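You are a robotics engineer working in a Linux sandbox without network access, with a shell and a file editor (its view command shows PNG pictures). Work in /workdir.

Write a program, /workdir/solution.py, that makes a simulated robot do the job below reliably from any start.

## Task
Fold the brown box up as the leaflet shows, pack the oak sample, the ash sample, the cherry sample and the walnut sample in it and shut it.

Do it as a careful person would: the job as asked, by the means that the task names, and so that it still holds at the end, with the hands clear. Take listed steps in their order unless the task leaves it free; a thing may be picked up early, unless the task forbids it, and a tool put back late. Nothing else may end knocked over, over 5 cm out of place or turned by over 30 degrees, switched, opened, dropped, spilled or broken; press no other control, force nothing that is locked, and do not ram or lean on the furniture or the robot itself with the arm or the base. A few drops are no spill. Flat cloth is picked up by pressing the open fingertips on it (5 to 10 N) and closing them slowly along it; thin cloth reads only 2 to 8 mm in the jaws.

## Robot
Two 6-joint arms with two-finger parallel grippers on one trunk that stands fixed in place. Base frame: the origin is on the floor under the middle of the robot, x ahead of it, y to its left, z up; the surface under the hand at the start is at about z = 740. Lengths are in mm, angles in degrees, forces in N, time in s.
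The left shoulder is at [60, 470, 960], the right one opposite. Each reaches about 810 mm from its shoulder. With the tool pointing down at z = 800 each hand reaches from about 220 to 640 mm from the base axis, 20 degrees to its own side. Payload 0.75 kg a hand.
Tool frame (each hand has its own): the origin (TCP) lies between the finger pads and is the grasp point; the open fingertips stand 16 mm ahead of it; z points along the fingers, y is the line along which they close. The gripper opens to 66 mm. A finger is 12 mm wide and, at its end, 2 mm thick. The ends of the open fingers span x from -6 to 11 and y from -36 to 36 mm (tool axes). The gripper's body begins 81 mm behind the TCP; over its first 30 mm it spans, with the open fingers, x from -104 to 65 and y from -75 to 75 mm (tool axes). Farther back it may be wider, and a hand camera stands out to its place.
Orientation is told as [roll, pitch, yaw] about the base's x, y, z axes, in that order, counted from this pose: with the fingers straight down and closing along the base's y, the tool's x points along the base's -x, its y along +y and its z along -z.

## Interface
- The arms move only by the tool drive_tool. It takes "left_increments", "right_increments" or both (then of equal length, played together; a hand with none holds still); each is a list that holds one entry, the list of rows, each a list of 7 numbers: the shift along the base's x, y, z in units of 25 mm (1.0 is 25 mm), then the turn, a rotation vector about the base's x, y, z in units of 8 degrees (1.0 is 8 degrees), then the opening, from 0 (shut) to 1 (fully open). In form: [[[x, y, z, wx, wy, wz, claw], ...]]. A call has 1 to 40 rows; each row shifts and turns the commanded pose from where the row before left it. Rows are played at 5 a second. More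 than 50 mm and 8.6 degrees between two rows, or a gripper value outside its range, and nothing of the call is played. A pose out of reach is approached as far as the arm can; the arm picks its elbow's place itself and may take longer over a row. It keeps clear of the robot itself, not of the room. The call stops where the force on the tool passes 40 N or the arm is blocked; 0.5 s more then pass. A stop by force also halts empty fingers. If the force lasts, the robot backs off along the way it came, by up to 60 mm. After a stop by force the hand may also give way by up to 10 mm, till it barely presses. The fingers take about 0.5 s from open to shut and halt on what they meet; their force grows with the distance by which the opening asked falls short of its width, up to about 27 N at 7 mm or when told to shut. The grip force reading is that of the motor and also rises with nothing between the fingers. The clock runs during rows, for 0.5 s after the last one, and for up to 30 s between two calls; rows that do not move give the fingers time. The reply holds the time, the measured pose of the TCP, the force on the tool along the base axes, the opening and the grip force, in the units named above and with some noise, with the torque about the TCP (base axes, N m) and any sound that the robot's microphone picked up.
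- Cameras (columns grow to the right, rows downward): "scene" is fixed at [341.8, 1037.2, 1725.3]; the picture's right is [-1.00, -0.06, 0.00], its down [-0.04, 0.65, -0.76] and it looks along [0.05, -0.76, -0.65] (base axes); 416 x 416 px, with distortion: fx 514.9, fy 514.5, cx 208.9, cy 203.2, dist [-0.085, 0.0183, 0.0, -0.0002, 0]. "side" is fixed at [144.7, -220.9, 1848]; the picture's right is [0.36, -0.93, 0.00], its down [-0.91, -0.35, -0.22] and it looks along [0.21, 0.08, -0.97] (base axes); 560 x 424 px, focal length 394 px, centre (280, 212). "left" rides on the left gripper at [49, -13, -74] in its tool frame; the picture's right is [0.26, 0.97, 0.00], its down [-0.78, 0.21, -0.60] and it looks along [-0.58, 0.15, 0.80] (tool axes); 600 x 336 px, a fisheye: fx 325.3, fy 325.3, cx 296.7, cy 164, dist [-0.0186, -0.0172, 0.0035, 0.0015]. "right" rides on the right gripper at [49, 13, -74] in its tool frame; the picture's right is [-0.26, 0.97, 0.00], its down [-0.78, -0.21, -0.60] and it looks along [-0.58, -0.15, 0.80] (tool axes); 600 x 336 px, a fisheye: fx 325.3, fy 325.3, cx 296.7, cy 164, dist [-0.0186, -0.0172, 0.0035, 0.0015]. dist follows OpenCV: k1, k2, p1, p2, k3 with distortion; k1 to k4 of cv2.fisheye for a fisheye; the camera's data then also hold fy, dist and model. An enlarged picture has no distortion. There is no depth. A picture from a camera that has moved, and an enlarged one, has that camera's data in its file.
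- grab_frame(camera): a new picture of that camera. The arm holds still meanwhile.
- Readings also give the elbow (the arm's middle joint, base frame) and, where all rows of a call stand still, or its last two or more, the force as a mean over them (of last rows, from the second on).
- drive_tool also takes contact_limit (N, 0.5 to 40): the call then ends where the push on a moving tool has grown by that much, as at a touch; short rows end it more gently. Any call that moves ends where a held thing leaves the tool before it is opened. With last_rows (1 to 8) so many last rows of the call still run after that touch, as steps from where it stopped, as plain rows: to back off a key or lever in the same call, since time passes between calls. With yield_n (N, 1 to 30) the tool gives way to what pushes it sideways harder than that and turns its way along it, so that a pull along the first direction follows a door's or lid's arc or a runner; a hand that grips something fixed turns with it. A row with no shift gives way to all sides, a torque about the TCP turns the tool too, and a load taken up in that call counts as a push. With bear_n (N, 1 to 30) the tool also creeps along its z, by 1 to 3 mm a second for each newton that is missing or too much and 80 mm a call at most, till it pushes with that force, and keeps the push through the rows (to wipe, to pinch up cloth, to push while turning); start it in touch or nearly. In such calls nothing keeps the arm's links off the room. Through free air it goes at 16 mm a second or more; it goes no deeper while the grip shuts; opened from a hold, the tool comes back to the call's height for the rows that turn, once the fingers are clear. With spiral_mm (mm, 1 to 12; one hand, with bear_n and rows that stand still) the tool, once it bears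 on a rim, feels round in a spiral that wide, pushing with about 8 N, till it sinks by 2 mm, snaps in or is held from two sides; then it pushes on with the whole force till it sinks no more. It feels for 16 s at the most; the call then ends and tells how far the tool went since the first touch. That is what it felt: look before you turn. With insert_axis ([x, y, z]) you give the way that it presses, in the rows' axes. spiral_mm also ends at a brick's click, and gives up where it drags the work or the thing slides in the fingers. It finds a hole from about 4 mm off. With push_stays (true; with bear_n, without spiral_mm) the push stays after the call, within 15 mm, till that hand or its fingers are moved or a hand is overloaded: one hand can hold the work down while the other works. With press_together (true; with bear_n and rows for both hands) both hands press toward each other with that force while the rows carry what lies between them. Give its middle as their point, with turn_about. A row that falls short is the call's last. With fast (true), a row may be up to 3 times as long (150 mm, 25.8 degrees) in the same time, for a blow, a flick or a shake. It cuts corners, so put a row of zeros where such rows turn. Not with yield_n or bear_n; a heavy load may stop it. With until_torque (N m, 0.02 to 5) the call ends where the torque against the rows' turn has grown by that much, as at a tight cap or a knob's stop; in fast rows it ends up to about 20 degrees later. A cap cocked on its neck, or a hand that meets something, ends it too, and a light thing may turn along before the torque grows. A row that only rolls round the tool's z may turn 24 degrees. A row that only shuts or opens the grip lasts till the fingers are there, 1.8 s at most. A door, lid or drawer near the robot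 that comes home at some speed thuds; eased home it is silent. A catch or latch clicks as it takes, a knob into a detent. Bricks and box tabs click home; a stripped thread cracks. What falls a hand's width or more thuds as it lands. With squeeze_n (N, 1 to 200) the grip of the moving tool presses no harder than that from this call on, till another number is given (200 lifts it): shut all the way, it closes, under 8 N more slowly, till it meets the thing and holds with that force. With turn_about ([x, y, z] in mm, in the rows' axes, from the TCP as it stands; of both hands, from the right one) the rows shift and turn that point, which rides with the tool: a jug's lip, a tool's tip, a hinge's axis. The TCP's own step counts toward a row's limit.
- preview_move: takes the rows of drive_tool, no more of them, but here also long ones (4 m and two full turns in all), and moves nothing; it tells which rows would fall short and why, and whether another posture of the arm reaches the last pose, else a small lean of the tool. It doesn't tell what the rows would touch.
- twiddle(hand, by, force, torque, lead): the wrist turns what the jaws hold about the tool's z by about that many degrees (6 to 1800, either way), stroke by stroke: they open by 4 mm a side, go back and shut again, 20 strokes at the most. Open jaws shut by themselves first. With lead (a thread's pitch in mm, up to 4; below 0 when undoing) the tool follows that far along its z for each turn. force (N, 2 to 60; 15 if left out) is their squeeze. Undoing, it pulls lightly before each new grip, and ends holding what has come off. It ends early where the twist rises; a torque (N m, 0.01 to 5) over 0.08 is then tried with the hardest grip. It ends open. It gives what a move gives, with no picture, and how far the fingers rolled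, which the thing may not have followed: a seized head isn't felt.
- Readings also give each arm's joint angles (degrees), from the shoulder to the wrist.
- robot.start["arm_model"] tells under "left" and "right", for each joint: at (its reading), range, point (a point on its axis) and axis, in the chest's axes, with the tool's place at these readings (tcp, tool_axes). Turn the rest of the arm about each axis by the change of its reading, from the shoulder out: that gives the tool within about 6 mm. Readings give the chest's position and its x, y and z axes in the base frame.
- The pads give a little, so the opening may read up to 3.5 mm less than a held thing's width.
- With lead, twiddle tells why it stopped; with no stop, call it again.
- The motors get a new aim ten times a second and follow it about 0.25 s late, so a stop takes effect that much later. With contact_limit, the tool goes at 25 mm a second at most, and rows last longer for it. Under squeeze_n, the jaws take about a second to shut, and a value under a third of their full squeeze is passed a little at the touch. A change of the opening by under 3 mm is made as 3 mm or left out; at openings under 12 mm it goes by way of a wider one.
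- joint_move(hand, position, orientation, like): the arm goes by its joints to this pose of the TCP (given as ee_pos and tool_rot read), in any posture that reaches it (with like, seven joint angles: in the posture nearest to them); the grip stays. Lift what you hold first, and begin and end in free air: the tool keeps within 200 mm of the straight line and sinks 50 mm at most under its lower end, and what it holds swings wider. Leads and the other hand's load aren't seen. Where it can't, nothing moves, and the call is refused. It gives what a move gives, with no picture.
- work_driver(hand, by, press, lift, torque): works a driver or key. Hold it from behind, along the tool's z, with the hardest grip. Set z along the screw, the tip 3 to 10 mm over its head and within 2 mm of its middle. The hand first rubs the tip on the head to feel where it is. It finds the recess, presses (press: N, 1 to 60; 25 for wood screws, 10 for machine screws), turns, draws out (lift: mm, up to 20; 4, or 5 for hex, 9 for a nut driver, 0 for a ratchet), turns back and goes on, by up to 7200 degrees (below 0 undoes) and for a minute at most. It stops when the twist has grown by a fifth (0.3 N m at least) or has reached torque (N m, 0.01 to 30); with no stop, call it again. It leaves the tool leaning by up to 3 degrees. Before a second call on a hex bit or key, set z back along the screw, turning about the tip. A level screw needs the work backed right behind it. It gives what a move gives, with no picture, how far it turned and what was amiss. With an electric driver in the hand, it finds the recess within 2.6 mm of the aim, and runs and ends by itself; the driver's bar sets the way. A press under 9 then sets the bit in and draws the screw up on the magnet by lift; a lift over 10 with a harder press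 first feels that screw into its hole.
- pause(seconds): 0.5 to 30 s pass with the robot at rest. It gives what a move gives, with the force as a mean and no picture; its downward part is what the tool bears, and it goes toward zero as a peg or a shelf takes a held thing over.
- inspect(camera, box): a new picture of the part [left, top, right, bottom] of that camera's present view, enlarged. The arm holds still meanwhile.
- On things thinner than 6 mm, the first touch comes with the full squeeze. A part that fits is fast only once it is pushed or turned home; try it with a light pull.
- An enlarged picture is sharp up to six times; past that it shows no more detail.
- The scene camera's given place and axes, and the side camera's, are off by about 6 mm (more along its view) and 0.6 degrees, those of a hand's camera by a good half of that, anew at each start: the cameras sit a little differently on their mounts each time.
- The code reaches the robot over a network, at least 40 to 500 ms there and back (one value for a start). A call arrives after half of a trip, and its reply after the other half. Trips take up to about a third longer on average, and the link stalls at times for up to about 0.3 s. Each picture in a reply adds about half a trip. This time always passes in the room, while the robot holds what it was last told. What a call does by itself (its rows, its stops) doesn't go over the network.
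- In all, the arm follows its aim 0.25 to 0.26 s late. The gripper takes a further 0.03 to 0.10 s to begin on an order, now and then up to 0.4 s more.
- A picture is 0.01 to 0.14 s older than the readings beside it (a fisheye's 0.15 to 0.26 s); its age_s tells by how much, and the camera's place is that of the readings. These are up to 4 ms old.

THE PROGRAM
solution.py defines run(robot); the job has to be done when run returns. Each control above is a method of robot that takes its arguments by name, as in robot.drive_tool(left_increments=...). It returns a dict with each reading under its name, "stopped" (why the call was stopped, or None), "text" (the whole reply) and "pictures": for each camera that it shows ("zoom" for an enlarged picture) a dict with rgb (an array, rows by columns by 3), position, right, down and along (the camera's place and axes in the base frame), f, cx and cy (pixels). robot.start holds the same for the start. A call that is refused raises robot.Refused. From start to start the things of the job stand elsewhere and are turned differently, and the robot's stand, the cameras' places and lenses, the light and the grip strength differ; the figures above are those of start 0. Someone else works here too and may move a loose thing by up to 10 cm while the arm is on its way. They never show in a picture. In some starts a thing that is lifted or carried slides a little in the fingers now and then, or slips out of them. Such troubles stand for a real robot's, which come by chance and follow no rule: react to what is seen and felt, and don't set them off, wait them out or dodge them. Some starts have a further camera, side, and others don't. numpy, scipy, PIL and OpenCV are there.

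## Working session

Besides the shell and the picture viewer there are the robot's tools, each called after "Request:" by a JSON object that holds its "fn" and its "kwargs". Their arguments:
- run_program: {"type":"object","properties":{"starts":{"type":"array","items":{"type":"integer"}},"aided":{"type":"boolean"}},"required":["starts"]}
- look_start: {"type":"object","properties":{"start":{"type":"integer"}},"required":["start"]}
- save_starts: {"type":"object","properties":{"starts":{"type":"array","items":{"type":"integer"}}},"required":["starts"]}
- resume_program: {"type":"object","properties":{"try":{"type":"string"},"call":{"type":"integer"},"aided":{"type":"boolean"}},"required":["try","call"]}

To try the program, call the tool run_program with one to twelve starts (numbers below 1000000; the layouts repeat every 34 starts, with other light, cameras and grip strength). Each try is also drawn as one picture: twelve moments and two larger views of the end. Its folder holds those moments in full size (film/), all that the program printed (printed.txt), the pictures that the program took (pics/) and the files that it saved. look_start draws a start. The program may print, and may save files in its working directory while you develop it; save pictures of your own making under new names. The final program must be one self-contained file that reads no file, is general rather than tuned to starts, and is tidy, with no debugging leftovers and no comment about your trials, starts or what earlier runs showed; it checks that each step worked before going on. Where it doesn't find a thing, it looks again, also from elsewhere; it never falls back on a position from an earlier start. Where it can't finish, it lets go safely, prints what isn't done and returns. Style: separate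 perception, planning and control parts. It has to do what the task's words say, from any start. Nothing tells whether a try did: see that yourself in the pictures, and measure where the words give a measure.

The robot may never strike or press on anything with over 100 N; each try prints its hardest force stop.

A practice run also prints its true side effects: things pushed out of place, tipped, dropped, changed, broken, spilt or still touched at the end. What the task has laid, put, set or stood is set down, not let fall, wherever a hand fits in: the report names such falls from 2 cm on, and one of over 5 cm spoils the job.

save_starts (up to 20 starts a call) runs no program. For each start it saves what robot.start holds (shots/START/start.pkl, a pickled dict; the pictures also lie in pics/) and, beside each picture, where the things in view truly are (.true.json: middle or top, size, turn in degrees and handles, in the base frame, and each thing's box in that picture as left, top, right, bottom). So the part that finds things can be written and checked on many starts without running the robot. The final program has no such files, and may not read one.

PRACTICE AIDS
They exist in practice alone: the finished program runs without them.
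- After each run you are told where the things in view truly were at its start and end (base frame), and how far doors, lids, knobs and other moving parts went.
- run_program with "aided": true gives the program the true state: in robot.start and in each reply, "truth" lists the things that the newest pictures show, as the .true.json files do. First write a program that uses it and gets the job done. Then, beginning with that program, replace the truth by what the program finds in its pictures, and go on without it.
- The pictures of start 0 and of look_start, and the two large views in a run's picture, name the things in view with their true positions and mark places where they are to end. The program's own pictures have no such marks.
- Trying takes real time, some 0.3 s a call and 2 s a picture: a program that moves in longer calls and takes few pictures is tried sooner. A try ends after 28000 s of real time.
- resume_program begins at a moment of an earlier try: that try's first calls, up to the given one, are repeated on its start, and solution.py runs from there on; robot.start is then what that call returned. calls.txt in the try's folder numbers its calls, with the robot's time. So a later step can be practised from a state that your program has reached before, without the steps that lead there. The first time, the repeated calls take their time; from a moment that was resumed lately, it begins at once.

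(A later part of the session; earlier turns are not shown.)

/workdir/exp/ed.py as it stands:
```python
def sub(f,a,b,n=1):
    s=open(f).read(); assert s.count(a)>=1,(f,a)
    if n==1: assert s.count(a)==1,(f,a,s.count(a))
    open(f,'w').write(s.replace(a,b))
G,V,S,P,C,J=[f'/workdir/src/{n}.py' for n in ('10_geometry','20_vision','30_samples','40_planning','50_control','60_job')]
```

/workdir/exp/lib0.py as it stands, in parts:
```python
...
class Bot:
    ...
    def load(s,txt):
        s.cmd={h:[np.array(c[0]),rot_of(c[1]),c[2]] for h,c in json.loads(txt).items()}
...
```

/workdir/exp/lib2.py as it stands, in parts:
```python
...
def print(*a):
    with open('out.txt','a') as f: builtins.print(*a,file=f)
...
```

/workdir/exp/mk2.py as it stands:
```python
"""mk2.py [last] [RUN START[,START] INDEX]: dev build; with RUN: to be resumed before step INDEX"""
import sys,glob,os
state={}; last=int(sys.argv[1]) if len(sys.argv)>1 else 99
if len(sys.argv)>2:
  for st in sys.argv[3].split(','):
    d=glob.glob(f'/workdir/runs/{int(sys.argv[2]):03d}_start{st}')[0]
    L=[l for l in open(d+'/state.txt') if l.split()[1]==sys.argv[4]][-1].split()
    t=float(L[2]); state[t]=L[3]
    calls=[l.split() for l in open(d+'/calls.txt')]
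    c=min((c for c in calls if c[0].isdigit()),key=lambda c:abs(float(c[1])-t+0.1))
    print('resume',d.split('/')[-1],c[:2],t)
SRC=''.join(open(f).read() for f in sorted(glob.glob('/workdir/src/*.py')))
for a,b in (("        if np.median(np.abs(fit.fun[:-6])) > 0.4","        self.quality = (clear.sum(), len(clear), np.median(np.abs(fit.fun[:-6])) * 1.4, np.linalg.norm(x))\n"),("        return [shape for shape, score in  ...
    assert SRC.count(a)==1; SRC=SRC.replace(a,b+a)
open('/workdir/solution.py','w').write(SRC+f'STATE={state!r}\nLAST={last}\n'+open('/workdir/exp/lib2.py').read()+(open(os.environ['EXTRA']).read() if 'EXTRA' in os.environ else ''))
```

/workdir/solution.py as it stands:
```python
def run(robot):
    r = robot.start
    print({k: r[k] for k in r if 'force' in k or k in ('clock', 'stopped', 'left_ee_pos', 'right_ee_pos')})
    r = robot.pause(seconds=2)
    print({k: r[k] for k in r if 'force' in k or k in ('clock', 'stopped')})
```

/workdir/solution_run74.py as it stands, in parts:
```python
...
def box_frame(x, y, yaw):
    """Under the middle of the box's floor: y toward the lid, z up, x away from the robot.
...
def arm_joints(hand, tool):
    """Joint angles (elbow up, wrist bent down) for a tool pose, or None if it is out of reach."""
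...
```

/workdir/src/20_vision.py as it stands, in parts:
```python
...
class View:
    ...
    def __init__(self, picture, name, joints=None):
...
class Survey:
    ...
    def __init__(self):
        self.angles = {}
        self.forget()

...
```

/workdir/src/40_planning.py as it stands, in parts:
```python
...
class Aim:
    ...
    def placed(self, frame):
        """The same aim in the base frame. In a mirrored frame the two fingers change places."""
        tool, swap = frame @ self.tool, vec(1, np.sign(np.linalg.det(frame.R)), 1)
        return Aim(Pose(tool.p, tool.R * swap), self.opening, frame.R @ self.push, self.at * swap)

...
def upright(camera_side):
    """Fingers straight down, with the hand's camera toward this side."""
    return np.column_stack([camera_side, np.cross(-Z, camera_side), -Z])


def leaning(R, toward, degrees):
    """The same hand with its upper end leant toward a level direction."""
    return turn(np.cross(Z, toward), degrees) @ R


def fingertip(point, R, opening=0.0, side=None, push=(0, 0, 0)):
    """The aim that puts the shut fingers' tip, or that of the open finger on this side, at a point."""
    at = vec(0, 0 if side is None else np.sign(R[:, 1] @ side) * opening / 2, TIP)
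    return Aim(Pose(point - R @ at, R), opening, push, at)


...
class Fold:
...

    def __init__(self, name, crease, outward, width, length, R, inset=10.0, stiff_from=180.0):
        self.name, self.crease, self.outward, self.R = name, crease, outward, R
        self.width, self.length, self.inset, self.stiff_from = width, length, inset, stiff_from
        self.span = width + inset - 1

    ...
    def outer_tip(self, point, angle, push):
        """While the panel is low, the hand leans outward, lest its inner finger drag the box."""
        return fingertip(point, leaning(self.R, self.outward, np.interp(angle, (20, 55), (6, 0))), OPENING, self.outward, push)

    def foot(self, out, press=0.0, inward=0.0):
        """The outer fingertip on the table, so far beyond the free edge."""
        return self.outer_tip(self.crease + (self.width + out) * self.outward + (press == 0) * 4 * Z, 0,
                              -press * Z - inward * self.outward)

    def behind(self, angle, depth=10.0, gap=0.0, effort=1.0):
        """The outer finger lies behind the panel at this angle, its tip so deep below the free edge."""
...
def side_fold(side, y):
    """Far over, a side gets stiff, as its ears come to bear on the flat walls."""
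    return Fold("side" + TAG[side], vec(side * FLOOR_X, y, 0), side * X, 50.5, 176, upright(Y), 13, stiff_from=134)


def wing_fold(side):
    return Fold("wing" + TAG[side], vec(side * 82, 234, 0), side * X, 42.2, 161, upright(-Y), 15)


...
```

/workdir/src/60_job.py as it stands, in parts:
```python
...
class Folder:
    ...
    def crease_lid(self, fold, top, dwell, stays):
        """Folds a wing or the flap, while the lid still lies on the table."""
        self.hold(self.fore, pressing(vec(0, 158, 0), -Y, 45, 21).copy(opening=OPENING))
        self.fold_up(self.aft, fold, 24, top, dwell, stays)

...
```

```bash
cd /workdir && cat > /tmp/j.py <<'E'
exec(open('/workdir/exp/dev.py').read())
for yaw,h in ((2,'right'),(-4,'right'),(8,'right'),(178,'left')):
  B=box_frame(397,-66 if h=='right' else 66,yaw)
  for s in (1,-1):
    f=side_fold(s,-55)
    print(yaw,s,'foot',arm_joints(h,f.foot(6).placed(B).tool),'nip',arm_joints(h,f.nip(-3.5,f.span).placed(B).tool),'60',arm_joints(h,f.behind(60).placed(B).tool))
print([(j['at'],j['range']) for j in pickle.load(open('shots/0/start.pkl','rb'))['arm_model']['right']['joints']] if 'joints' in pickle.load(open('shots/0/start.pkl','rb'))['arm_model']['right'] else pickle.load(open('shots/0/start.pkl','rb'))['arm_model']['right'])
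E
python3 /tmp/j.py | cut -c1-400
```

```text
2 1 foot [ 36.9  65.2  38.    3.5  81.7 124.2] nip [ 37.7  61.5  46.6   2.1  74.7 125.1] 60 [ 40.1  50.2  62.5   0.   67.2 128.1]
2 -1 foot [ 59.1  30.4 108.3  -8.1  38.3 153.4] nip [ 57.3  32.2 106.2  -4.5  39.6 148.8] 60 [ 53.   31.1  99.7   0.   49.2 141. ]
-4 1 foot [ 36.1  60.7  47.2   4.   76.8 129.1] nip [ 37.1  58.1  53.6   2.4  71.  130.3] 60 [ 39.9  48.1  66.6   0.   65.2 133.9]
-4 -1 foot [ 60.8  31.6 106.   -8.4  40.2 161.1] nip [ 58.9  33.2 104.3  -4.7  41.1 156.4] 60 [ 54.3  31.6  98.8   0.   49.6 148.3]
8 1 foot [ 37.7  71.8  24.7   3.   88.7 119.5] nip [ 38.4  65.5  38.5   1.8  79.  120. ] 60 [ 40.5  52.4  58.3   0.   69.4 122.5]
8 -1 foot [ 57.2  29.5 110.3  -7.6  36.6 145.2] nip [ 55.6  31.5 107.8  -4.2  38.4 140.8] 60 [ 51.7  30.8 100.3   0.   48.9 133.7]
178 1 foot [ 36.9  65.2  38.    3.5  81.7 124.2] nip [ 37.7  61.5  46.6   2.1  74.7 125.1] 60 [ 40.1  50.2  62.5  -0.   67.2 128.1]
178 -1 foot [ 59.1  30.4 108.3  -8.1  38.3 153.4] nip [ 57.3  32.2 106.2  -4.5  39.6 148.8] 60 [ 53.   31.1  99.7  -0.   49.2 141. ]
{'at': [35.6, 11.83, 0.0, 84.99, -0.01, 84.32, 35.36], 'range': [[-175.0, 175.0], [-104.0, 70.0], [0.0, 0.0], [2.0, 178.0], [-175.0, 175.0], [-105.0, 126.0], [-175.0, 175.0]], 'point': [[60.0, -470.0, -48.1], [60.0, -470.0, 0.0], [60.0, -470.0, 0.0], [157.4, -400.3, 281.4], [318.9, -284.7, 257.7], [399.6, -226.9, 245.8], [397.9, -228.1, 141.1]], 'axis': [[0.0, 0.0, 1.0], [-0.5822, 0.8131, 0.0], [0
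```

```bash
cd /workdir && cat > /tmp/e2.py <<'E'
exec(open('exp/ed.py').read())
sub(P,'''    def __init__(self, name, crease, outward, width, length, R, inset=10.0, stiff_from=180.0):''','''    def __init__(self, name, crease, outward, width, length, R, inset=10.0, stiff_from=180.0, lean=0.0):''')
sub(P,'''        self.width, self.length, self.inset, self.stiff_from = width, length, inset, stiff_from
''','''        self.width, self.length, self.inset, self.stiff_from, self.lean = width, length, inset, stiff_from, lean
''')
sub(P,'''        """While the panel is low, the hand leans outward, lest its inner finger drag the box."""
        return fingertip(point, leaning(self.R, self.outward, np.interp(angle, (20, 55), (6, 0))), OPENING, self.outward, push)
''','''        """While the panel is low, the hand may lean outward, so that its inner finger does not drag on the card."""
        R = leaning(self.R, self.outward, np.interp(angle, (20, 55), (self.lean, 0)))
        return fingertip(point, R, OPENING, self.outward, push)
''')
sub(P,'''vec(side * 82, 234, 0), side * X, 42.2, 161, upright(-Y), 15)''','''vec(side * 82, 236, 0), side * X, 42.2, 161, upright(-Y), 15, lean=6)''')
sub(J,'vec(0, 158, 0)','vec(0, 156, 0)')
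E
python3 /tmp/e2.py && python3 exp/unused.py; timeout 500 python3 exp/dry2.py 0 0-23 2>&1 | cut -c1-120 | uniq | head -70; python3 exp/mk2.py 23; python3 -c "
import random; random.seed(77)
print([34*random.randrange(300,29000)+l for l in (25,26,27,28,29,30,31,32,33,17)])"
```

```text
unused run
undefined set()
6 lines; over 130: []
layout 0
   moved [('oak', array([440., 340.]), array([456., 372.])), ('ash', array([ 272., -340.]), array([ 273., -390.]))]
    right_sides {'gap': 21}
    roll<nip {'gap': 25}
    nip<fold_up {'gap': 25}
    sweep<fold_up {'gap': 22}
    lift<sweep {'gap': 25}
    roll<nip {'gap': 25}
    nip<fold_up {'gap': 25}
    sweep<fold_up {'gap': 23}
    sweep<fold_up {'gap': 24}
    sweep<fold_up {'gap': 23}
    lift<sweep {'gap': 26}
    lift<hold {'gap': 30}
    hold<hold_roll {'gap': 26}
   time 850
[900515, 291780, 373313, 230038, 278149, 225382, 926633, 138412, 335885, 540787]
```

Request:
{"fn": "run_program", "kwargs": {"starts": [540643,557616,900515,291780,373313,230038,278149,225382,926633,138412,335885,540787], "aided": true}}

```text
start 540643: the program ran to its end; ended at 963 s after 462 calls; force stops 0; side effects: none; picture: runs/077_start540643/film.png
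truly, at the start (base frame, mm): brown box middle [366.0, -12.0, 741.0], turned -4.0 degrees; oak sample middle [249.0, 384.0, 750.0], turned 12.0 degrees; brown box inside top [366.0, -10.0, 743.0], turned -4.0 degrees; ash sample middle [355.0, -348.0, 750.0], turned 64.0 degrees; cherry sample middle [621.0, 335.0, 750.0], turned -127.0 degrees; walnut sample middle [545.0, -318.0, 750.0], turned -18.0 degrees; brown box lid middle [383.0, 216.0, 741.0], turned to 0.0 degrees (shut 90.0, open 0.0); brown box back wall middle [375.0, 105.0, 741.0], turned to -0.0 degrees (shut 90.0, open 0.0); brown box left lid wing middle [282.0, 227.0, 741.0], turned to 0.0 degrees (shut 90.0, open 0.0); brown box right lid wing middle [485.0, 212.0, 741.0], turned to 0.0 degrees (shut 90.0, open 0.0); brown box inner wall middle [353.0, -184.0, 741.0], turned to 0.0 degrees (shut 90.0, open 0.0); brown box left back ear middle [263.0, 113.0, 741.0], turned to 0.0 degrees (shut 90.0, open 0.0); brown box right back ear middle [486.0, 96.0, 741.0], turned to 0.0 degrees (shut 90.0, open 0.0); brown box wall top middle [355.0, -156.0, 741.0], turned to -0.0 degrees (shut 90.0, open 0.0); brown box front wall middle [357.0, -128.0, 741.0], turned to -0.0 degrees (shut 90.0, open 0.0); brown box lid flap middle [391.0, 323.0, 741.0], turned to 0.0 degrees (shut 90.0, open 0.0)
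truly, at the end (base frame, mm): brown box middle [395.0, -62.0, 741.0], turned -1.0 degrees; cherry sample middle [365.0, -14.0, 753.0], turned 89.0 degrees; walnut sample middle [363.0, -92.0, 753.0], turned 88.0 degrees; brown box wall top middle [394.0, -150.0, 792.0], turned to 89.8 degrees (shut 90.0, open 0.0); brown box front wall middle [394.0, -154.0, 767.0], turned to 89.4 degrees (shut 90.0, open 0.0); brown box lid flap middle [394.0, -142.0, 768.0], turned to 86.3 degrees (shut 90.0, open 0.0); brown box inner wall middle [394.0, -147.0, 767.0], turned to 89.4 degrees (shut 90.0, open 0.0); brown box lid middle [396.0, -55.0, 790.0], turned to 93.4 degrees (shut 90.0, open 0.0); brown box right lid wing middle [473.0, -59.0, 771.0], turned to 101.8 degrees (shut 90.0, open 0.0); brown box left lid wing middle [317.0, -57.0, 771.0], turned to 101.5 degrees (shut 90.0, open 0.0); brown box right side middle [482.0, -63.0, 767.0], turned to 89.4 degrees (shut 90.0, open 0.0); brown box left side middle [309.0, -61.0, 767.0], turned to 89.4 degrees (shut 90.0, open 0.0); brown box back wall middle [397.0, 31.0, 767.0], turned to 87.6 degrees (shut 90.0, open 0.0); leaflet middle [701.0, -22.0, 873.0], turned -93.0 degrees
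truly, parts that move: brown box lid turns from 90 (shut) to 0 (open) degrees: 0 at the start, -1 to 93.4 on the way, 93.4 at the end; brown box back wall turns from 90 (shut) to 0 (open) degrees: -0 at the start, -0.3 to 90.5 on the way, 87.6 at the end; brown box left lid wing turns from 90 (shut) to 0 (open) degrees: 0 at the start, 0 to 172 on the way, 101.5 at the end; brown box right lid wing turns from 90 (shut) to 0 (open) degrees: 0 at the start, 0 to 172 on the way, 101.8 at the end; brown box inner wall turns from 90 (shut) to 0 (open) degrees: 0 at the start, -1.5 to 111.6 on the way, 89.4 at the end; brown box left back ear turns from 90 (shut) to 0 (open) degrees: 0 at the start, -27 to 153.4 on the way, 89.5 at the end; brown box right back ear turns from 90 (shut) to 0 (open) degrees: 0 at the start, -30.1 to 151.7 on the way, 89.5 at the end; brown box wall top turns from 90 (shut) to 0 (open) degrees: -0 at the start, -0 to 112.7 on the way, 89.8 at the end

start 557616: the program ran to its end; ended at 957 s after 464 calls; force stops 0; side effects: none; picture: runs/077_start557616/film.png
truly, at the start (base frame, mm): brown box middle [340.0, -103.0, 741.0], turned -12.0 degrees; oak sample middle [594.0, 124.0, 750.0], turned 124.0 degrees; brown box inside top [340.0, -101.0, 743.0], turned -12.0 degrees; ash sample middle [544.0, -293.0, 750.0], turned -76.0 degrees; cherry sample middle [605.0, 392.0, 750.0], turned -151.0 degrees; walnut sample middle [423.0, -435.0, 750.0], turned 93.0 degrees; brown box right front ear middle [426.0, -240.0, 741.0], turned to -0.0 degrees (shut 90.0, open 0.0); brown box left back ear middle [254.0, 33.0, 741.0], turned to 0.0 degrees (shut 90.0, open 0.0); brown box wall top middle [311.0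, -245.0, 741.0], turned to -0.0 degrees (shut 90.0, open 0.0); brown box inner wall middle [305.0, -272.0, 741.0], turned to 0.0 degrees (shut 90.0, open 0.0); brown box front wall middle [316.0, -217.0, 741.0], turned to -0.0 degrees (shut 90.0, open 0.0); brown box left lid wing middle [287.0, 144.0, 741.0], turned to 0.0 degrees (shut 90.0, open 0.0); brown box back wall middle [363.0, 12.0, 741.0], turned to -0.0 degrees (shut 90.0, open 0.0); brown box lid middle [386.0, 121.0, 741.0], turned to 0.0 degrees (shut 90.0, open 0.0); brown box right side middle [449.0, -125.0, 741.0], turned to 0.0 degrees (shut 90.0, open 0.0); brown box left side middle [231.0, -80.0, 741.0], turned to 0.0 degrees (shut 90.0, open 0.0)
truly, at the end (base frame, mm): brown box middle [405.0, -61.0, 741.0], turned -2.0 degrees; cherry sample middle [377.0, -9.0, 753.0], turned 88.0 degrees; walnut sample middle [374.0, -93.0, 753.0], turned 88.0 degrees; brown box wall top middle [402.0, -150.0, 792.0], turned to 85.6 degrees (shut 90.0, open 0.0); brown box lid flap middle [403.0, -142.0, 769.0], turned to 86.7 degrees (shut 90.0, open 0.0); brown box inner wall middle [402.0, -146.0, 767.0], turned to 93.6 degrees (shut 90.0, open 0.0); brown box front wall middle [402.0, -153.0, 767.0], turned to 89.4 degrees (shut 90.0, open 0.0); brown box lid middle [405.0, -54.0, 791.0], turned to 93.1 degrees (shut 90.0, open 0.0); brown box right lid wing middle [483.0, -60.0, 771.0], turned to 101.7 degrees (shut 90.0, open 0.0); brown box left lid wing middle [327.0, -55.0, 771.0], turned to 101.2 degrees (shut 90.0, open 0.0); brown box right side middle [492.0, -64.0, 767.0], turned to 89.4 degrees (shut 90.0, open 0.0); brown box left side middle [318.0, -59.0, 767.0], turned to 89.4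 degrees (shut 90.0, open 0.0); brown box back wall middle [408.0, 31.0, 767.0], turned to 87.6 degrees (shut 90.0, open 0.0); leaflet middle [785.0, -51.0, 873.0], turned -93.0 degrees
truly, parts that move: brown box right front ear turns from 90 (shut) to 0 (open) degrees: -0 at the start, -26.6 to 152 on the way, 89.6 at the end; brown box left back ear turns from 90 (shut) to 0 (open) degrees: 0 at the start, -21.1 to 148.1 on the way, 89.5 at the end; brown box wall top turns from 90 (shut) to 0 (open) degrees: -0 at the start, -0 to 105.9 on the way, 85.6 at the end; brown box inner wall turns from 90 (shut) to 0 (open) degrees: 0 at the start, -0.2 to 109.7 on the way, 93.6 at the end; brown box front wall turns from 90 (shut) to 0 (open) degrees: -0 at the start, -0.2 to 90.5 on the way, 89.4 at the end; brown box left lid wing turns from 90 (shut) to 0 (open) degrees: 0 at the start, 0 to 172 on the way, 101.2 at the end; brown box back wall turns from 90 (shut) to 0 (open) degrees: -0 at the start, -0.3 to 90.5 on the way, 87.6 at the end; brown box lid turns from 90 (shut) to 0 (open) degrees: 0 at the start, -1 to 93.1 on the way, 93.1 at the end

start 900515: the program ran to its end; ended at 1060 s after 446 calls; force stops 0; side effects: none; picture: runs/077_start900515/film.png
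truly, at the start (base frame, mm): brown box middle [416.0, -16.0, 741.0], turned 17.0 degrees; oak sample middle [333.0, 480.0, 750.0], turned 0.0 degrees; brown box inside top [416.0, -14.0, 743.0], turned 17.0 degrees; ash sample middle [303.0, -265.0, 750.0], turned -170.0 degrees; cherry sample middle [604.0, 325.0, 750.0], turned 67.0 degrees; walnut sample middle [489.0, -319.0, 750.0], turned 105.0 degrees; brown box front wall middle [450.0, -128.0, 741.0], turned to -0.0 degrees (shut 90.0, open 0.0); brown box left front ear middle [344.0, -161.0, 741.0], turned to -0.0 degrees (shut 90.0, open 0.0); brown box wall top middle [458.0, -155.0, 741.0], turned to -0.0 degrees (shut 90.0, open 0.0); brown box inner wall middle [467.0, -182.0, 741.0], turned to 0.0 degrees (shut 90.0, open 0.0); brown box left side middle [310.0, -48.0, 741.0], turned to 0.0 degrees (shut 90.0, open 0.0); brown box right front ear middle [557.0, -96.0, 741.0], turned to -0.0 degrees (shut 90.0, open 0.0); brown box lid middle [350.0, 203.0, 741.0], turned to 0.0 degrees (shut 90.0, open 0.0); brown box right side middle [523.0, 16.0, 741.0], turned to 0.0 degrees (shut 90.0, open 0.0); brown box right lid wing middle [447.0, 235.0, 741.0], turned to 0.0 degrees (shut 90.0, open 0.0); brown box back wall middle [383.0, 96.0, 741.0], turned to -0.0 degrees (shut 90.0, open 0.0)
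truly, at the end (base frame, mm): ash sample middle [438.0, -102.0, 753.0], turned -90.0 degrees; cherry sample middle [375.0, -25.0, 753.0], turned -88.0 degrees; walnut sample middle [377.0, -104.0, 753.0], turned 91.0 degrees; brown box wall top middle [410.0, -156.0, 792.0], turned to 90.5 degrees (shut 90.0, open 0.0); brown box lid flap middle [410.0, -148.0, 770.0], turned to 87.0 degrees (shut 90.0, open 0.0); brown box front wall middle [410.0, -159.0, 767.0], turned to 89.4 degrees (shut 90.0, open 0.0); brown box inner wall middle [410.0, -152.0, 767.0], turned to 88.7 degrees (shut 90.0, open 0.0); brown box lid middle [407.0, -61.0, 791.0], turned to 92.7 degrees (shut 90.0, open 0.0); brown box left lid wing middle [329.0, -66.0, 772.0], turned to 100.9 degrees (shut 90.0, open 0.0); brown box right lid wing middle [485.0, -62.0, 772.0], turned to 102.0 degrees (shut 90.0, open 0.0); brown box left side middle [321.0, -70.0, 767.0], turned to 89.4 degrees (shut 90.0, open 0.0); brown box right side middle [494.0, -65.0, 767.0], turned to 89.3 degrees (shut 90.0, open 0.0); brown box back wall middle [405.0, 25.0, 767.0], turned to 87.5 degrees (shut 90.0, open 0.0); leaflet middle [693.0, -1.0, 873.0], turned -80.0 degrees
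truly, parts that move: brown box front wall turns from 90 (shut) to 0 (open) degrees: -0 at the start, -0.2 to 90.5 on the way, 89.4 at the end; brown box left front ear turns from 90 (shut) to 0 (open) degrees: -0 at the start, -27.9 to 142.1 on the way, 89.6 at the end; brown box wall top turns from 90 (shut) to 0 (open) degrees: -0 at the start, -0 to 107.4 on the way, 90.5 at the end; brown box inner wall turns from 90 (shut) to 0 (open) degrees: 0 at the start, 0 to 109.2 on the way, 88.7 at the end; brown box left side turns from 90 (shut) to 0 (open) degrees: 0 at the start, 0 to 146.6 on the way, 89.4 at the end; brown box right front ear turns from 90 (shut) to 0 (open) degrees: -0 at the start, -23.9 to 148.5 on the way, 89.6 at the end; brown box lid turns from 90 (shut) to 0 (open) degrees: 0 at the start, -0.9 to 92.7 on the way, 92.7 at the end; brown box right side turns from 90 (shut) to 0 (open) degrees: 0 at the start, 0 to 144.9 on the way, 89.3 at the end

start 291780: the program ran to its end; ended at 921 s after 454 calls; force stops 0; side effects: none; picture: runs/077_start291780/film.png
truly, at the start (base frame, mm): brown box middle [336.0, -14.0, 741.0], turned 28.0 degrees; oak sample middle [389.0, 420.0, 750.0], turned -113.0 degrees; brown box inside top [336.0, -13.0, 743.0], turned 28.0 degrees; ash sample middle [401.0, -345.0, 750.0], turned 4.0 degrees; cherry sample middle [426.0, 293.0, 750.0], turned -124.0 degrees; walnut sample middle [609.0, -286.0, 750.0], turned -19.0 degrees; brown box right lid wing middle [316.0, 238.0, 741.0], turned to 0.0 degrees (shut 90.0, open 0.0); brown box right back ear middle [379.0, 141.0, 741.0], turned to 0.0 degrees (shut 90.0, open 0.0); brown box lid middle [228.0, 187.0, 741.0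], turned to 0.0 degrees (shut 90.0, open 0.0); brown box back wall middle [281.0, 89.0, 741.0], turned to -0.0 degrees (shut 90.0, open 0.0); brown box right side middle [435.0, 39.0, 741.0], turned to 0.0 degrees (shut 90.0, open 0.0); brown box lid flap middle [177.0, 281.0, 741.0], turned to 0.0 degrees (shut 90.0, open 0.0); brown box left front ear middle [294.0, -170.0, 741.0], turned to -0.0 degrees (shut 90.0, open 0.0); brown box front wall middle [392.0, -117.0, 741.0], turned to -0.0 degrees (shut 90.0, open 0.0); brown box wall top middle [405.0, -142.0, 741.0], turned to -0.0 degrees (shut 90.0, open 0.0); brown box inner wall middle [418.0, -166.0, 741.0], turned to 0.0 degrees (shut 90.0, open 0.0)
truly, at the end (base frame, mm): brown box middle [396.0, -62.0, 741.0], turned 0.0 degrees; cherry sample middle [366.0, -15.0, 753.0], turned 89.0 degrees; walnut sample middle [366.0, -94.0, 753.0], turned 89.0 degrees; brown box wall top middle [395.0, -151.0, 792.0], turned to 84.5 degrees (shut 90.0, open 0.0); brown box lid flap middle [395.0, -143.0, 770.0], turned to 87.0 degrees (shut 90.0, open 0.0); brown box inner wall middle [395.0, -147.0, 768.0], turned to 94.7 degrees (shut 90.0, open 0.0); brown box front wall middle [395.0, -154.0, 767.0], turned to 89.5 degrees (shut 90.0, open 0.0); brown box lid middle [396.0, -55.0, 791.0], turned to 92.7 degrees (shut 90.0, open 0.0); brown box right lid wing middle [474.0, -59.0, 772.0], turned to 101.7 degrees (shut 90.0, open 0.0); brown box left lid wing middle [318.0, -58.0, 772.0], turned to 101.3 degrees (shut 90.0, open 0.0); brown box right side middle [483.0, -63.0, 767.0], turned to 89.3 degrees (shut 90.0, open 0.0); brown box left side middle [309.0, -62.0, 767.0], turned to 89.3 degrees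 (shut 90.0, open 0.0); brown box back wall middle [396.0, 30.0, 767.0], turned to 87.5 degrees (shut 90.0, open 0.0); leaflet middle [723.0, -13.0, 873.0], turned -85.0 degrees
truly, parts that move: brown box right lid wing turns from 90 (shut) to 0 (open) degrees: 0 at the start, -0.1 to 172 on the way, 101.7 at the end; brown box right back ear turns from 90 (shut) to 0 (open) degrees: 0 at the start, -21 to 159.5 on the way, 89.5 at the end; brown box lid turns from 90 (shut) to 0 (open) degrees: 0 at the start, -1.2 to 92.7 on the way, 92.7 at the end; brown box back wall turns from 90 (shut) to 0 (open) degrees: -0 at the start, -0.3 to 90.5 on the way, 87.5 at the end; brown box right side turns from 90 (shut) to 0 (open) degrees: 0 at the start, 0 to 143.8 on the way, 89.3 at the end; brown box lid flap turns from 90 (shut) to 0 (open) degrees: 0 at the start, 0 to 102.6 on the way, 87 at the end; brown box left front ear turns from 90 (shut) to 0 (open) degrees: -0 at the start, -18.3 to 137.7 on the way, 89.6 at the end; brown box front wall turns from 90 (shut) to 0 (open) degrees: -0 at the start, -0.2 to 90.5 on the way, 89.5 at the end

start 373313: the program ran to its end; ended at 924 s after 450 calls; force stops 0; side effects: none; picture: runs/077_start373313/film.png
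truly, at the start (base frame, mm): brown box middle [364.0, -130.0, 741.0], turned 2.0 degrees; oak sample middle [492.0, 322.0, 750.0], turned 173.0 degrees; brown box inside top [364.0, -128.0, 743.0], turned 2.0 degrees; ash sample middle [328.0, -609.0, 750.0], turned -107.0 degrees; cherry sample middle [625.0, 69.0, 750.0], turned -129.0 degrees; walnut sample middle [361.0, -402.0, 750.0], turned -53.0 degrees; brown box inner wall middle [368.0, -303.0, 741.0], turned to 0.0 degrees (shut 90.0, open 0.0); brown box wall top middle [368.0, -275.0, 741.0], turned to -0.0 degrees (shut 90.0, open 0.0); brown box front wall middle [367.0, -246.0, 741.0], turned to -0.0 degrees (shut 90.0, open 0.0); brown box right front ear middle [478.0, -244.0, 741.0], turned to -0.0 degrees (shut 90.0, open 0.0); brown box left front ear middle [255.0, -250.0, 741.0], turned to -0.0 degrees (shut 90.0, open 0.0); brown box left back ear middle [249.0, -16.0, 741.0], turned to 0.0 degrees (shut 90.0, open 0.0); brown box back wall middle [361.0, -13.0, 741.0], turned to -0.0 degrees (shut 90.0, open 0.0); brown box left lid wing middle [256.0, 99.0, 741.0], turned to 0.0 degrees (shut 90.0, open 0.0); brown box lid middle [358.0, 99.0, 741.0], turned to 0.0 degrees (shut 90.0, open 0.0); brown box right side middle [475.0, -127.0, 741.0], turned to 0.0 degrees (shut 90.0, open 0.0)
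truly, at the end (base frame, mm): cherry sample middle [373.0, -12.0, 753.0], turned 90.0 degrees; walnut sample middle [372.0, -92.0, 753.0], turned 90.0 degrees; brown box wall top middle [404.0, -150.0, 792.0], turned to 89.2 degrees (shut 90.0, open 0.0); brown box lid flap middle [404.0, -142.0, 768.0], turned to 86.5 degrees (shut 90.0, open 0.0); brown box front wall middle [404.0, -153.0, 767.0], turned to 89.4 degrees (shut 90.0, open 0.0); brown box inner wall middle [404.0, -146.0, 767.0], turned to 90.0 degrees (shut 90.0, open 0.0); brown box lid middle [404.0, -54.0, 790.0], turned to 93.2 degrees (shut 90.0, open 0.0); brown box right lid wing middle [482.0, -57.0, 771.0], turned to 101.2 degrees (shut 90.0, open 0.0); brown box left lid wing middle [324.0, -58.0, 771.0], turned to 98.3 degrees (shut 90.0, open 0.0); brown box left side middle [317.0, -62.0, 767.0], turned to 89.4 degrees (shut 90.0, open 0.0); brown box right side middle [490.0, -61.0, 767.0], turned to 89.4 degrees (shut 90.0, open 0.0); brown box back wall middle [403.0, 31.0, 767.0], turned to 87.6 degrees (shut 90.0, open 0.0); leaflet middle [693.0, -260.0, 873.0], turned -109.0 degrees
truly, parts that move: brown box inner wall turns from 90 (shut) to 0 (open) degrees: 0 at the start, -1.5 to 108.7 on the way, 90 at the end; brown box wall top turns from 90 (shut) to 0 (open) degrees: -0 at the start, -0 to 111.2 on the way, 89.2 at the end; brown box front wall turns from 90 (shut) to 0 (open) degrees: -0 at the start, -0.2 to 90.5 on the way, 89.4 at the end; brown box right front ear turns from 90 (shut) to 0 (open) degrees: -0 at the start, -30.2 to 148.7 on the way, 89.6 at the end; brown box left front ear turns from 90 (shut) to 0 (open) degrees: -0 at the start, -31.5 to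 139.7 on the way, 89.6 at the end; brown box left back ear turns from 90 (shut) to 0 (open) degrees: 0 at the start, -31.5 to 155.6 on the way, 89.5 at the end; brown box back wall turns from 90 (shut) to 0 (open) degrees: -0 at the start, -0.4 to 90.5 on the way, 87.6 at the end; brown box left lid wing turns from 90 (shut) to 0 (open) degrees: 0 at the start, 0 to 167.2 on the way, 98.3 at the end

start 230038: the program ran to its end; ended at 1079 s after 429 calls; force stops 0; side effects: none; picture: runs/077_start230038/film.png
truly, at the start (base frame, mm): brown box middle [392.0, 13.0, 741.0], turned 17.0 degrees; oak sample middle [385.0, 514.0, 750.0], turned 37.0 degrees; brown box inside top [392.0, 15.0, 743.0], turned 17.0 degrees; ash sample middle [534.0, -277.0, 750.0], turned -180.0 degrees; cherry sample middle [556.0, 391.0, 750.0], turned -18.0 degrees; walnut sample middle [650.0, -356.0, 750.0], turned -76.0 degrees; brown box back wall middle [359.0, 125.0, 741.0], turned to -0.0 degrees (shut 90.0, open 0.0); brown box lid middle [326.0, 232.0, 741.0], turned to 0.0 degrees (shut 90.0, open 0.0); brown box right back ear middle [466.0, 157.0, 741.0], turned to 0.0 degrees (shut 90.0, open 0.0); brown box right lid wing middle [423.0, 264.0, 741.0], turned to 0.0 degrees (shut 90.0, open 0.0); brown box left back ear middle [252.0, 92.0, 741.0], turned to 0.0 degrees (shut 90.0, open 0.0); brown box left lid wing middle [228.0, 206.0, 741.0], turned to 0.0 degrees (shut 90.0, open 0.0); brown box right side middle [499.0, 46.0, 741.0], turned to 0.0 degrees (shut 90.0, open 0.0); brown box lid flap middle [296.0, 334.0, 741.0], turned to 0.0 degrees (shut 90.0, open 0.0); brown box left side middle [286.0, -19.0, 741.0], turned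 to 0.0 degrees (shut 90.0, open 0.0); brown box left front ear middle [320.0, -131.0, 741.0], turned to -0.0 degrees (shut 90.0, open 0.0)
truly, at the end (base frame, mm): brown box middle [408.0, -66.0, 741.0], turned 1.0 degrees; brown box inside top [408.0, -64.0, 743.0], turned 1.0 degrees; cherry sample middle [376.0, -16.0, 753.0], turned -89.0 degrees; walnut sample middle [377.0, -100.0, 753.0], turned -89.0 degrees; brown box wall top middle [410.0, -155.0, 792.0], turned to 89.4 degrees (shut 90.0, open 0.0); brown box lid flap middle [410.0, -146.0, 769.0], turned to 86.8 degrees (shut 90.0, open 0.0); brown box front wall middle [410.0, -158.0, 767.0], turned to 89.4 degrees (shut 90.0, open 0.0); brown box inner wall middle [410.0, -151.0, 767.0], turned to 89.8 degrees (shut 90.0, open 0.0); brown box lid middle [408.0, -59.0, 791.0], turned to 92.9 degrees (shut 90.0, open 0.0); brown box left lid wing middle [330.0, -64.0, 772.0], turned to 102.0 degrees (shut 90.0, open 0.0); brown box right lid wing middle [486.0, -60.0, 772.0], turned to 102.4 degrees (shut 90.0, open 0.0); brown box left side middle [321.0, -68.0, 767.0], turned to 89.3 degrees (shut 90.0, open 0.0); brown box right side middle [494.0, -64.0, 767.0], turned to 90.9 degrees (shut 90.0, open 0.0); brown box back wall middle [406.0, 26.0, 767.0], turned to 87.6 degrees (shut 90.0, open 0.0); leaflet middle [775.0, -21.0, 873.0], turned -87.0 degrees
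truly, parts that move: brown box back wall turns from 90 (shut) to 0 (open) degrees: -0 at the start, -0.2 to 90.5 on the way, 87.6 at the end; brown box lid turns from 90 (shut) to 0 (open) degrees: 0 at the start, -0.9 to 92.9 on the way, 92.9 at the end; brown box right back ear turns from 90 (shut) to 0 (open) degrees: 0 at the start, -16.4 to 164.7 on the way, 89.5 at the end; brown box right lid wing turns from 90 (shut) to 0 (open) degrees: 0 at the start, 0 to 172 on the way, 102.4 at the end; brown box left back ear turns from 90 (shut) to 0 (open) degrees: 0 at the start, -17.4 to 152.9 on the way, 89.5 at the end; brown box left lid wing turns from 90 (shut) to 0 (open) degrees: 0 at the start, 0 to 172 on the way, 102 at the end; brown box right side turns from 90 (shut) to 0 (open) degrees: 0 at the start, 0 to 142.2 on the way, 90.9 at the end; brown box lid flap turns from 90 (shut) to 0 (open) degrees: 0 at the start, 0 to 109.4 on the way, 86.8 at the end

start 278149: the program ran to its end; ended at 970 s after 462 calls; force stops 0; side effects: none; picture: runs/077_start278149/film.png
truly, at the start (base frame, mm): brown box middle [303.0, -35.0, 741.0], turned 14.0 degrees; oak sample middle [498.0, 356.0, 750.0], turned 4.0 degrees; brown box inside top [302.0, -34.0, 743.0], turned 14.0 degrees; ash sample middle [338.0, -299.0, 750.0], turned -54.0 degrees; cherry sample middle [474.0, 227.0, 750.0], turned -148.0 degrees; walnut sample middle [429.0, -270.0, 750.0], turned -65.0 degrees; brown box right back ear middle [382.0, 105.0, 741.0], turned to 0.0 degrees (shut 90.0, open 0.0); brown box back wall middle [274.0, 78.0, 741.0], turned to -0.0 degrees (shut 90.0, open 0.0); brown box right lid wing middle [343.0, 214.0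, 741.0], turned to 0.0 degrees (shut 90.0, open 0.0); brown box lid middle [246.0, 186.0, 741.0], turned to 0.0 degrees (shut 90.0, open 0.0); brown box right side middle [411.0, -8.0, 741.0], turned to 0.0 degrees (shut 90.0, open 0.0); brown box left back ear middle [166.0, 49.0, 741.0], turned to 0.0 degrees (shut 90.0, open 0.0); brown box left lid wing middle [147.0, 164.0, 741.0], turned to 0.0 degrees (shut 90.0, open 0.0); brown box lid flap middle [219.0, 289.0, 741.0], turned to 0.0 degrees (shut 90.0, open 0.0); brown box front wall middle [332.0, -149.0, 741.0], turned to -0.0 degrees (shut 90.0, open 0.0); brown box wall top middle [339.0, -176.0, 741.0], turned to -0.0 degrees (shut 90.0, open 0.0)
truly, at the end (base frame, mm): brown box middle [392.0, -61.0, 741.0], turned 6.0 degrees; cherry sample middle [354.0, -16.0, 753.0], turned 96.0 degrees; walnut sample middle [363.0, -100.0, 753.0], turned -85.0 degrees; brown box wall top middle [400.0, -149.0, 791.0], turned to 90.8 degrees (shut 90.0, open 0.0); brown box lid flap middle [399.0, -141.0, 769.0], turned to 86.6 degrees (shut 90.0, open 0.0); brown box front wall middle [401.0, -153.0, 767.0], turned to 89.4 degrees (shut 90.0, open 0.0); brown box inner wall middle [400.0, -146.0, 767.0], turned to 88.4 degrees (shut 90.0, open 0.0); brown box lid middle [391.0, -54.0, 790.0], turned to 93.1 degrees (shut 90.0, open 0.0); brown box right lid wing middle [469.0, -50.0, 771.0], turned to 101.2 degrees (shut 90.0, open 0.0); brown box left lid wing middle [313.0, -65.0, 771.0], turned to 98.8 degrees (shut 90.0, open 0.0); brown box right side middle [478.0, -53.0, 767.0], turned to 89.4 degrees (shut 90.0, open 0.0); brown box left side middle [305.0, -70.0, 767.0], turned to 89.4 degrees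 (shut 90.0, open 0.0); brown box back wall middle [383.0, 31.0, 767.0], turned to 87.6 degrees (shut 90.0, open 0.0); leaflet middle [748.0, 68.0, 873.0], turned -100.0 degrees
truly, parts that move: brown box right back ear turns from 90 (shut) to 0 (open) degrees: 0 at the start, -43.8 to 151.4 on the way, 89.4 at the end; brown box back wall turns from 90 (shut) to 0 (open) degrees: -0 at the start, -0.3 to 90.5 on the way, 87.6 at the end; brown box right lid wing turns from 90 (shut) to 0 (open) degrees: 0 at the start, 0 to 172 on the way, 101.2 at the end; brown box lid turns from 90 (shut) to 0 (open) degrees: 0 at the start, -1 to 93.1 on the way, 93.1 at the end; brown box right side turns from 90 (shut) to 0 (open) degrees: 0 at the start, 0 to 150.9 on the way, 89.4 at the end; brown box left back ear turns from 90 (shut) to 0 (open) degrees: 0 at the start, -13 to 154 on the way, 89.4 at the end; brown box left lid wing turns from 90 (shut) to 0 (open) degrees: 0 at the start, 0 to 167.6 on the way, 98.8 at the end; brown box lid flap turns from 90 (shut) to 0 (open) degrees: 0 at the start, -0.1 to 105.6 on the way, 86.6 at the end

start 225382: the program ran to its end; ended at 86 s after 63 calls; force stops 0; side effects: none; picture: runs/077_start225382/film.png
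truly, at the start (base frame, mm): brown box middle [450.0, -118.0, 741.0], turned 33.0 degrees; oak sample middle [619.0, 347.0, 750.0], turned -23.0 degrees; brown box inside top [449.0, -117.0, 743.0], turned 33.0 degrees; ash sample middle [535.0, -373.0, 750.0], turned 34.0 degrees; cherry sample middle [312.0, 320.0, 750.0], turned 72.0 degrees; walnut sample middle [412.0, -495.0, 750.0], turned 19.0 degrees; brown box lid middle [326.0, 74.0, 741.0], turned to 0.0 degrees (shut 90.0, open 0.0); brown box left front ear middle [421.0, -277.0, 741.0], turned to -0.0 degrees (shut 90.0, open 0.0); brown box wall top middle [529.0, -240.0, 741.0], turned to -0.0 degrees (shut 90.0, open 0.0); brown box inner wall middle [544.0, -263.0, 741.0], turned to 0.0 degrees (shut 90.0, open 0.0); brown box right lid wing middle [410.0, 132.0, 741.0], turned to 0.0 degrees (shut 90.0, open 0.0); brown box front wall middle [514.0, -216.0, 741.0], turned to -0.0 degrees (shut 90.0, open 0.0); brown box lid flap middle [268.0, 163.0, 741.0], turned to 0.0 degrees (shut 90.0, open 0.0); brown box back wall middle [387.0, -20.0, 741.0], turned to -0.0 degrees (shut 90.0, open 0.0); brown box left lid wing middle [239.0, 21.0, 741.0], turned to 0.0 degrees (shut 90.0, open 0.0); brown box right back ear middle [481.0, 40.0, 741.0], turned to 0.0 degrees (shut 90.0, open 0.0)
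truly, at the end (base frame, mm): brown box middle [450.0, -118.0, 741.0], turned 33.0 degrees; oak sample middle [619.0, 347.0, 750.0], turned -23.0 degrees; brown box inside top [449.0, -117.0, 743.0], turned 33.0 degrees; ash sample middle [535.0, -373.0, 750.0], turned 34.0 degrees; cherry sample middle [312.0, 320.0, 750.0], turned 72.0 degrees; walnut sample middle [412.0, -495.0, 750.0], turned 19.0 degrees; brown box left front ear middle [421.0, -277.0, 741.0], turned to -0.0 degrees (shut 90.0, open 0.0); brown box right lid wing middle [410.0, 132.0, 741.0], turned to 0.0 degrees (shut 90.0, open 0.0); brown box wall top middle [529.0, -240.0, 741.0], turned to -0.0 degrees (shut 90.0, open 0.0); brown box front wall middle [514.0, -216.0, 741.0], turned to -0.0 degrees (shut 90.0, open 0.0); brown box inner wall middle [544.0, -263.0, 741.0], turned to 0.0 degrees (shut 90.0, open 0.0); brown box lid flap middle [268.0, 163.0, 741.0], turned to 0.0 degrees (shut 90.0, open 0.0); brown box left side middle [357.0, -179.0, 741.0], turned to 0.0 degrees (shut 90.0, open 0.0); brown box lid middle [326.0, 74.0, 741.0], turned to 0.0 degrees (shut 90.0, open 0.0); brown box right back ear middle [481.0, 40.0, 741.0], turned to 0.0 degrees (shut 90.0, open 0.0); brown box right front ear middle [608.0, -156.0, 741.0], turned to -0.0 degrees (shut 90.0, open 0.0)
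truly, parts that move: brown box lid turns from 90 (shut) to 0 (open) degrees: 0 at the start, 0 to 0 on the way, 0 at the end; brown box left front ear turns from 90 (shut) to 0 (open) degrees: -0 at the start, -0 to -0 on the way, -0 at the end; brown box wall top turns from 90 (shut) to 0 (open) degrees: -0 at the start, -0 to -0 on the way, -0 at the end; brown box inner wall turns from 90 (shut) to 0 (open) degrees: 0 at the start, 0 to 0 on the way, 0 at the end; brown box right lid wing turns from 90 (shut) to 0 (open) degrees: 0 at the start, 0 to 0 on the way, 0 at the end; brown box front wall turns from 90 (shut) to 0 (open) degrees: -0 at the start, -0 to -0 on the way, -0 at the end; brown box lid flap turns from 90 (shut) to 0 (open) degrees: 0 at the start, 0 to 0 on the way, 0 at the end; brown box back wall turns from 90 (shut) to 0 (open) degrees: -0 at the start, -0 to -0 on the way, -0 at the end

start 926633: the program ran to its end; ended at 926 s after 434 calls; force stops 0; side effects: none; picture: runs/077_start926633/film.png
truly, at the start (base frame, mm): brown box middle [347.0, -118.0, 741.0], turned -34.0 degrees; oak sample middle [415.0, 281.0, 750.0], turned -150.0 degrees; brown box inside top [348.0, -117.0, 743.0], turned -34.0 degrees; ash sample middle [243.0, -440.0, 750.0], turned -127.0 degrees; cherry sample middle [438.0, 440.0, 750.0], turned 110.0 degrees; walnut sample middle [539.0, -360.0, 750.0], turned 47.0 degrees; brown box right front ear middle [372.0, -278.0, 741.0], turned to -0.0 degrees (shut 90.0, open 0.0); brown box right side middle [439.0, -182.0, 741.0], turned to 0.0 degrees (shut 90.0, open 0.0); brown box left back ear middle [320.0, 41.0, 741.0], turned to 0.0 degrees (shut 90.0, open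 0.0); brown box left side middle [254.0, -55.0, 741.0], turned to 0.0 degrees (shut 90.0, open 0.0); brown box front wall middle [280.0, -215.0, 741.0], turned to -0.0 degrees (shut 90.0, open 0.0); brown box wall top middle [264.0, -238.0, 741.0], turned to -0.0 degrees (shut 90.0, open 0.0); brown box left lid wing middle [394.0, 130.0, 741.0], turned to 0.0 degrees (shut 90.0, open 0.0); brown box inner wall middle [249.0, -261.0, 741.0], turned to 0.0 degrees (shut 90.0, open 0.0); brown box back wall middle [413.0, -22.0, 741.0], turned to -0.0 degrees (shut 90.0, open 0.0); leaflet middle [735.0, -171.0, 873.0], turned -83.0 degrees
truly, at the end (base frame, mm): cherry sample middle [371.0, -12.0, 753.0], turned 90.0 degrees; walnut sample middle [369.0, -93.0, 753.0], turned 90.0 degrees; brown box wall top middle [401.0, -151.0, 792.0], turned to 89.6 degrees (shut 90.0, open 0.0); brown box lid flap middle [401.0, -142.0, 770.0], turned to 86.9 degrees (shut 90.0, open 0.0); brown box front wall middle [401.0, -154.0, 767.0], turned to 89.4 degrees (shut 90.0, open 0.0); brown box inner wall middle [401.0, -147.0, 767.0], turned to 89.6 degrees (shut 90.0, open 0.0); brown box lid middle [401.0, -55.0, 791.0], turned to 92.8 degrees (shut 90.0, open 0.0); brown box left lid wing middle [323.0, -59.0, 772.0], turned to 101.4 degrees (shut 90.0, open 0.0); brown box right lid wing middle [479.0, -58.0, 772.0], turned to 101.7 degrees (shut 90.0, open 0.0); brown box left side middle [314.0, -62.0, 767.0], turned to 89.3 degrees (shut 90.0, open 0.0); brown box right side middle [488.0, -62.0, 767.0], turned to 89.3 degrees (shut 90.0, open 0.0); brown box back wall middle [400.0, 31.0, 767.0], turned to 87.6 degrees (shut 90.0, open 0.0); leaflet middle [735.0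, -171.0, 873.0], turned -83.0 degrees
truly, parts that move: brown box right front ear turns from 90 (shut) to 0 (open) degrees: -0 at the start, -32.2 to 148.6 on the way, 89.6 at the end; brown box right side turns from 90 (shut) to 0 (open) degrees: 0 at the start, 0 to 147.9 on the way, 89.3 at the end; brown box left back ear turns from 90 (shut) to 0 (open) degrees: 0 at the start, -23.8 to 152.3 on the way, 89.4 at the end; brown box left side turns from 90 (shut) to 0 (open) degrees: 0 at the start, 0 to 144.8 on the way, 89.3 at the end; brown box front wall turns from 90 (shut) to 0 (open) degrees: -0 at the start, -0.2 to 90.5 on the way, 89.4 at the end; brown box wall top turns from 90 (shut) to 0 (open) degrees: -0 at the start, -0 to 110.3 on the way, 89.6 at the end; brown box left lid wing turns from 90 (shut) to 0 (open) degrees: 0 at the start, 0 to 172 on the way, 101.4 at the end; brown box inner wall turns from 90 (shut) to 0 (open) degrees: 0 at the start, -1.5 to 108.4 on the way, 89.6 at the end

start 138412: the program ran to its end; ended at 892 s after 414 calls; force stops 0; side effects: none; picture: runs/077_start138412/film.png
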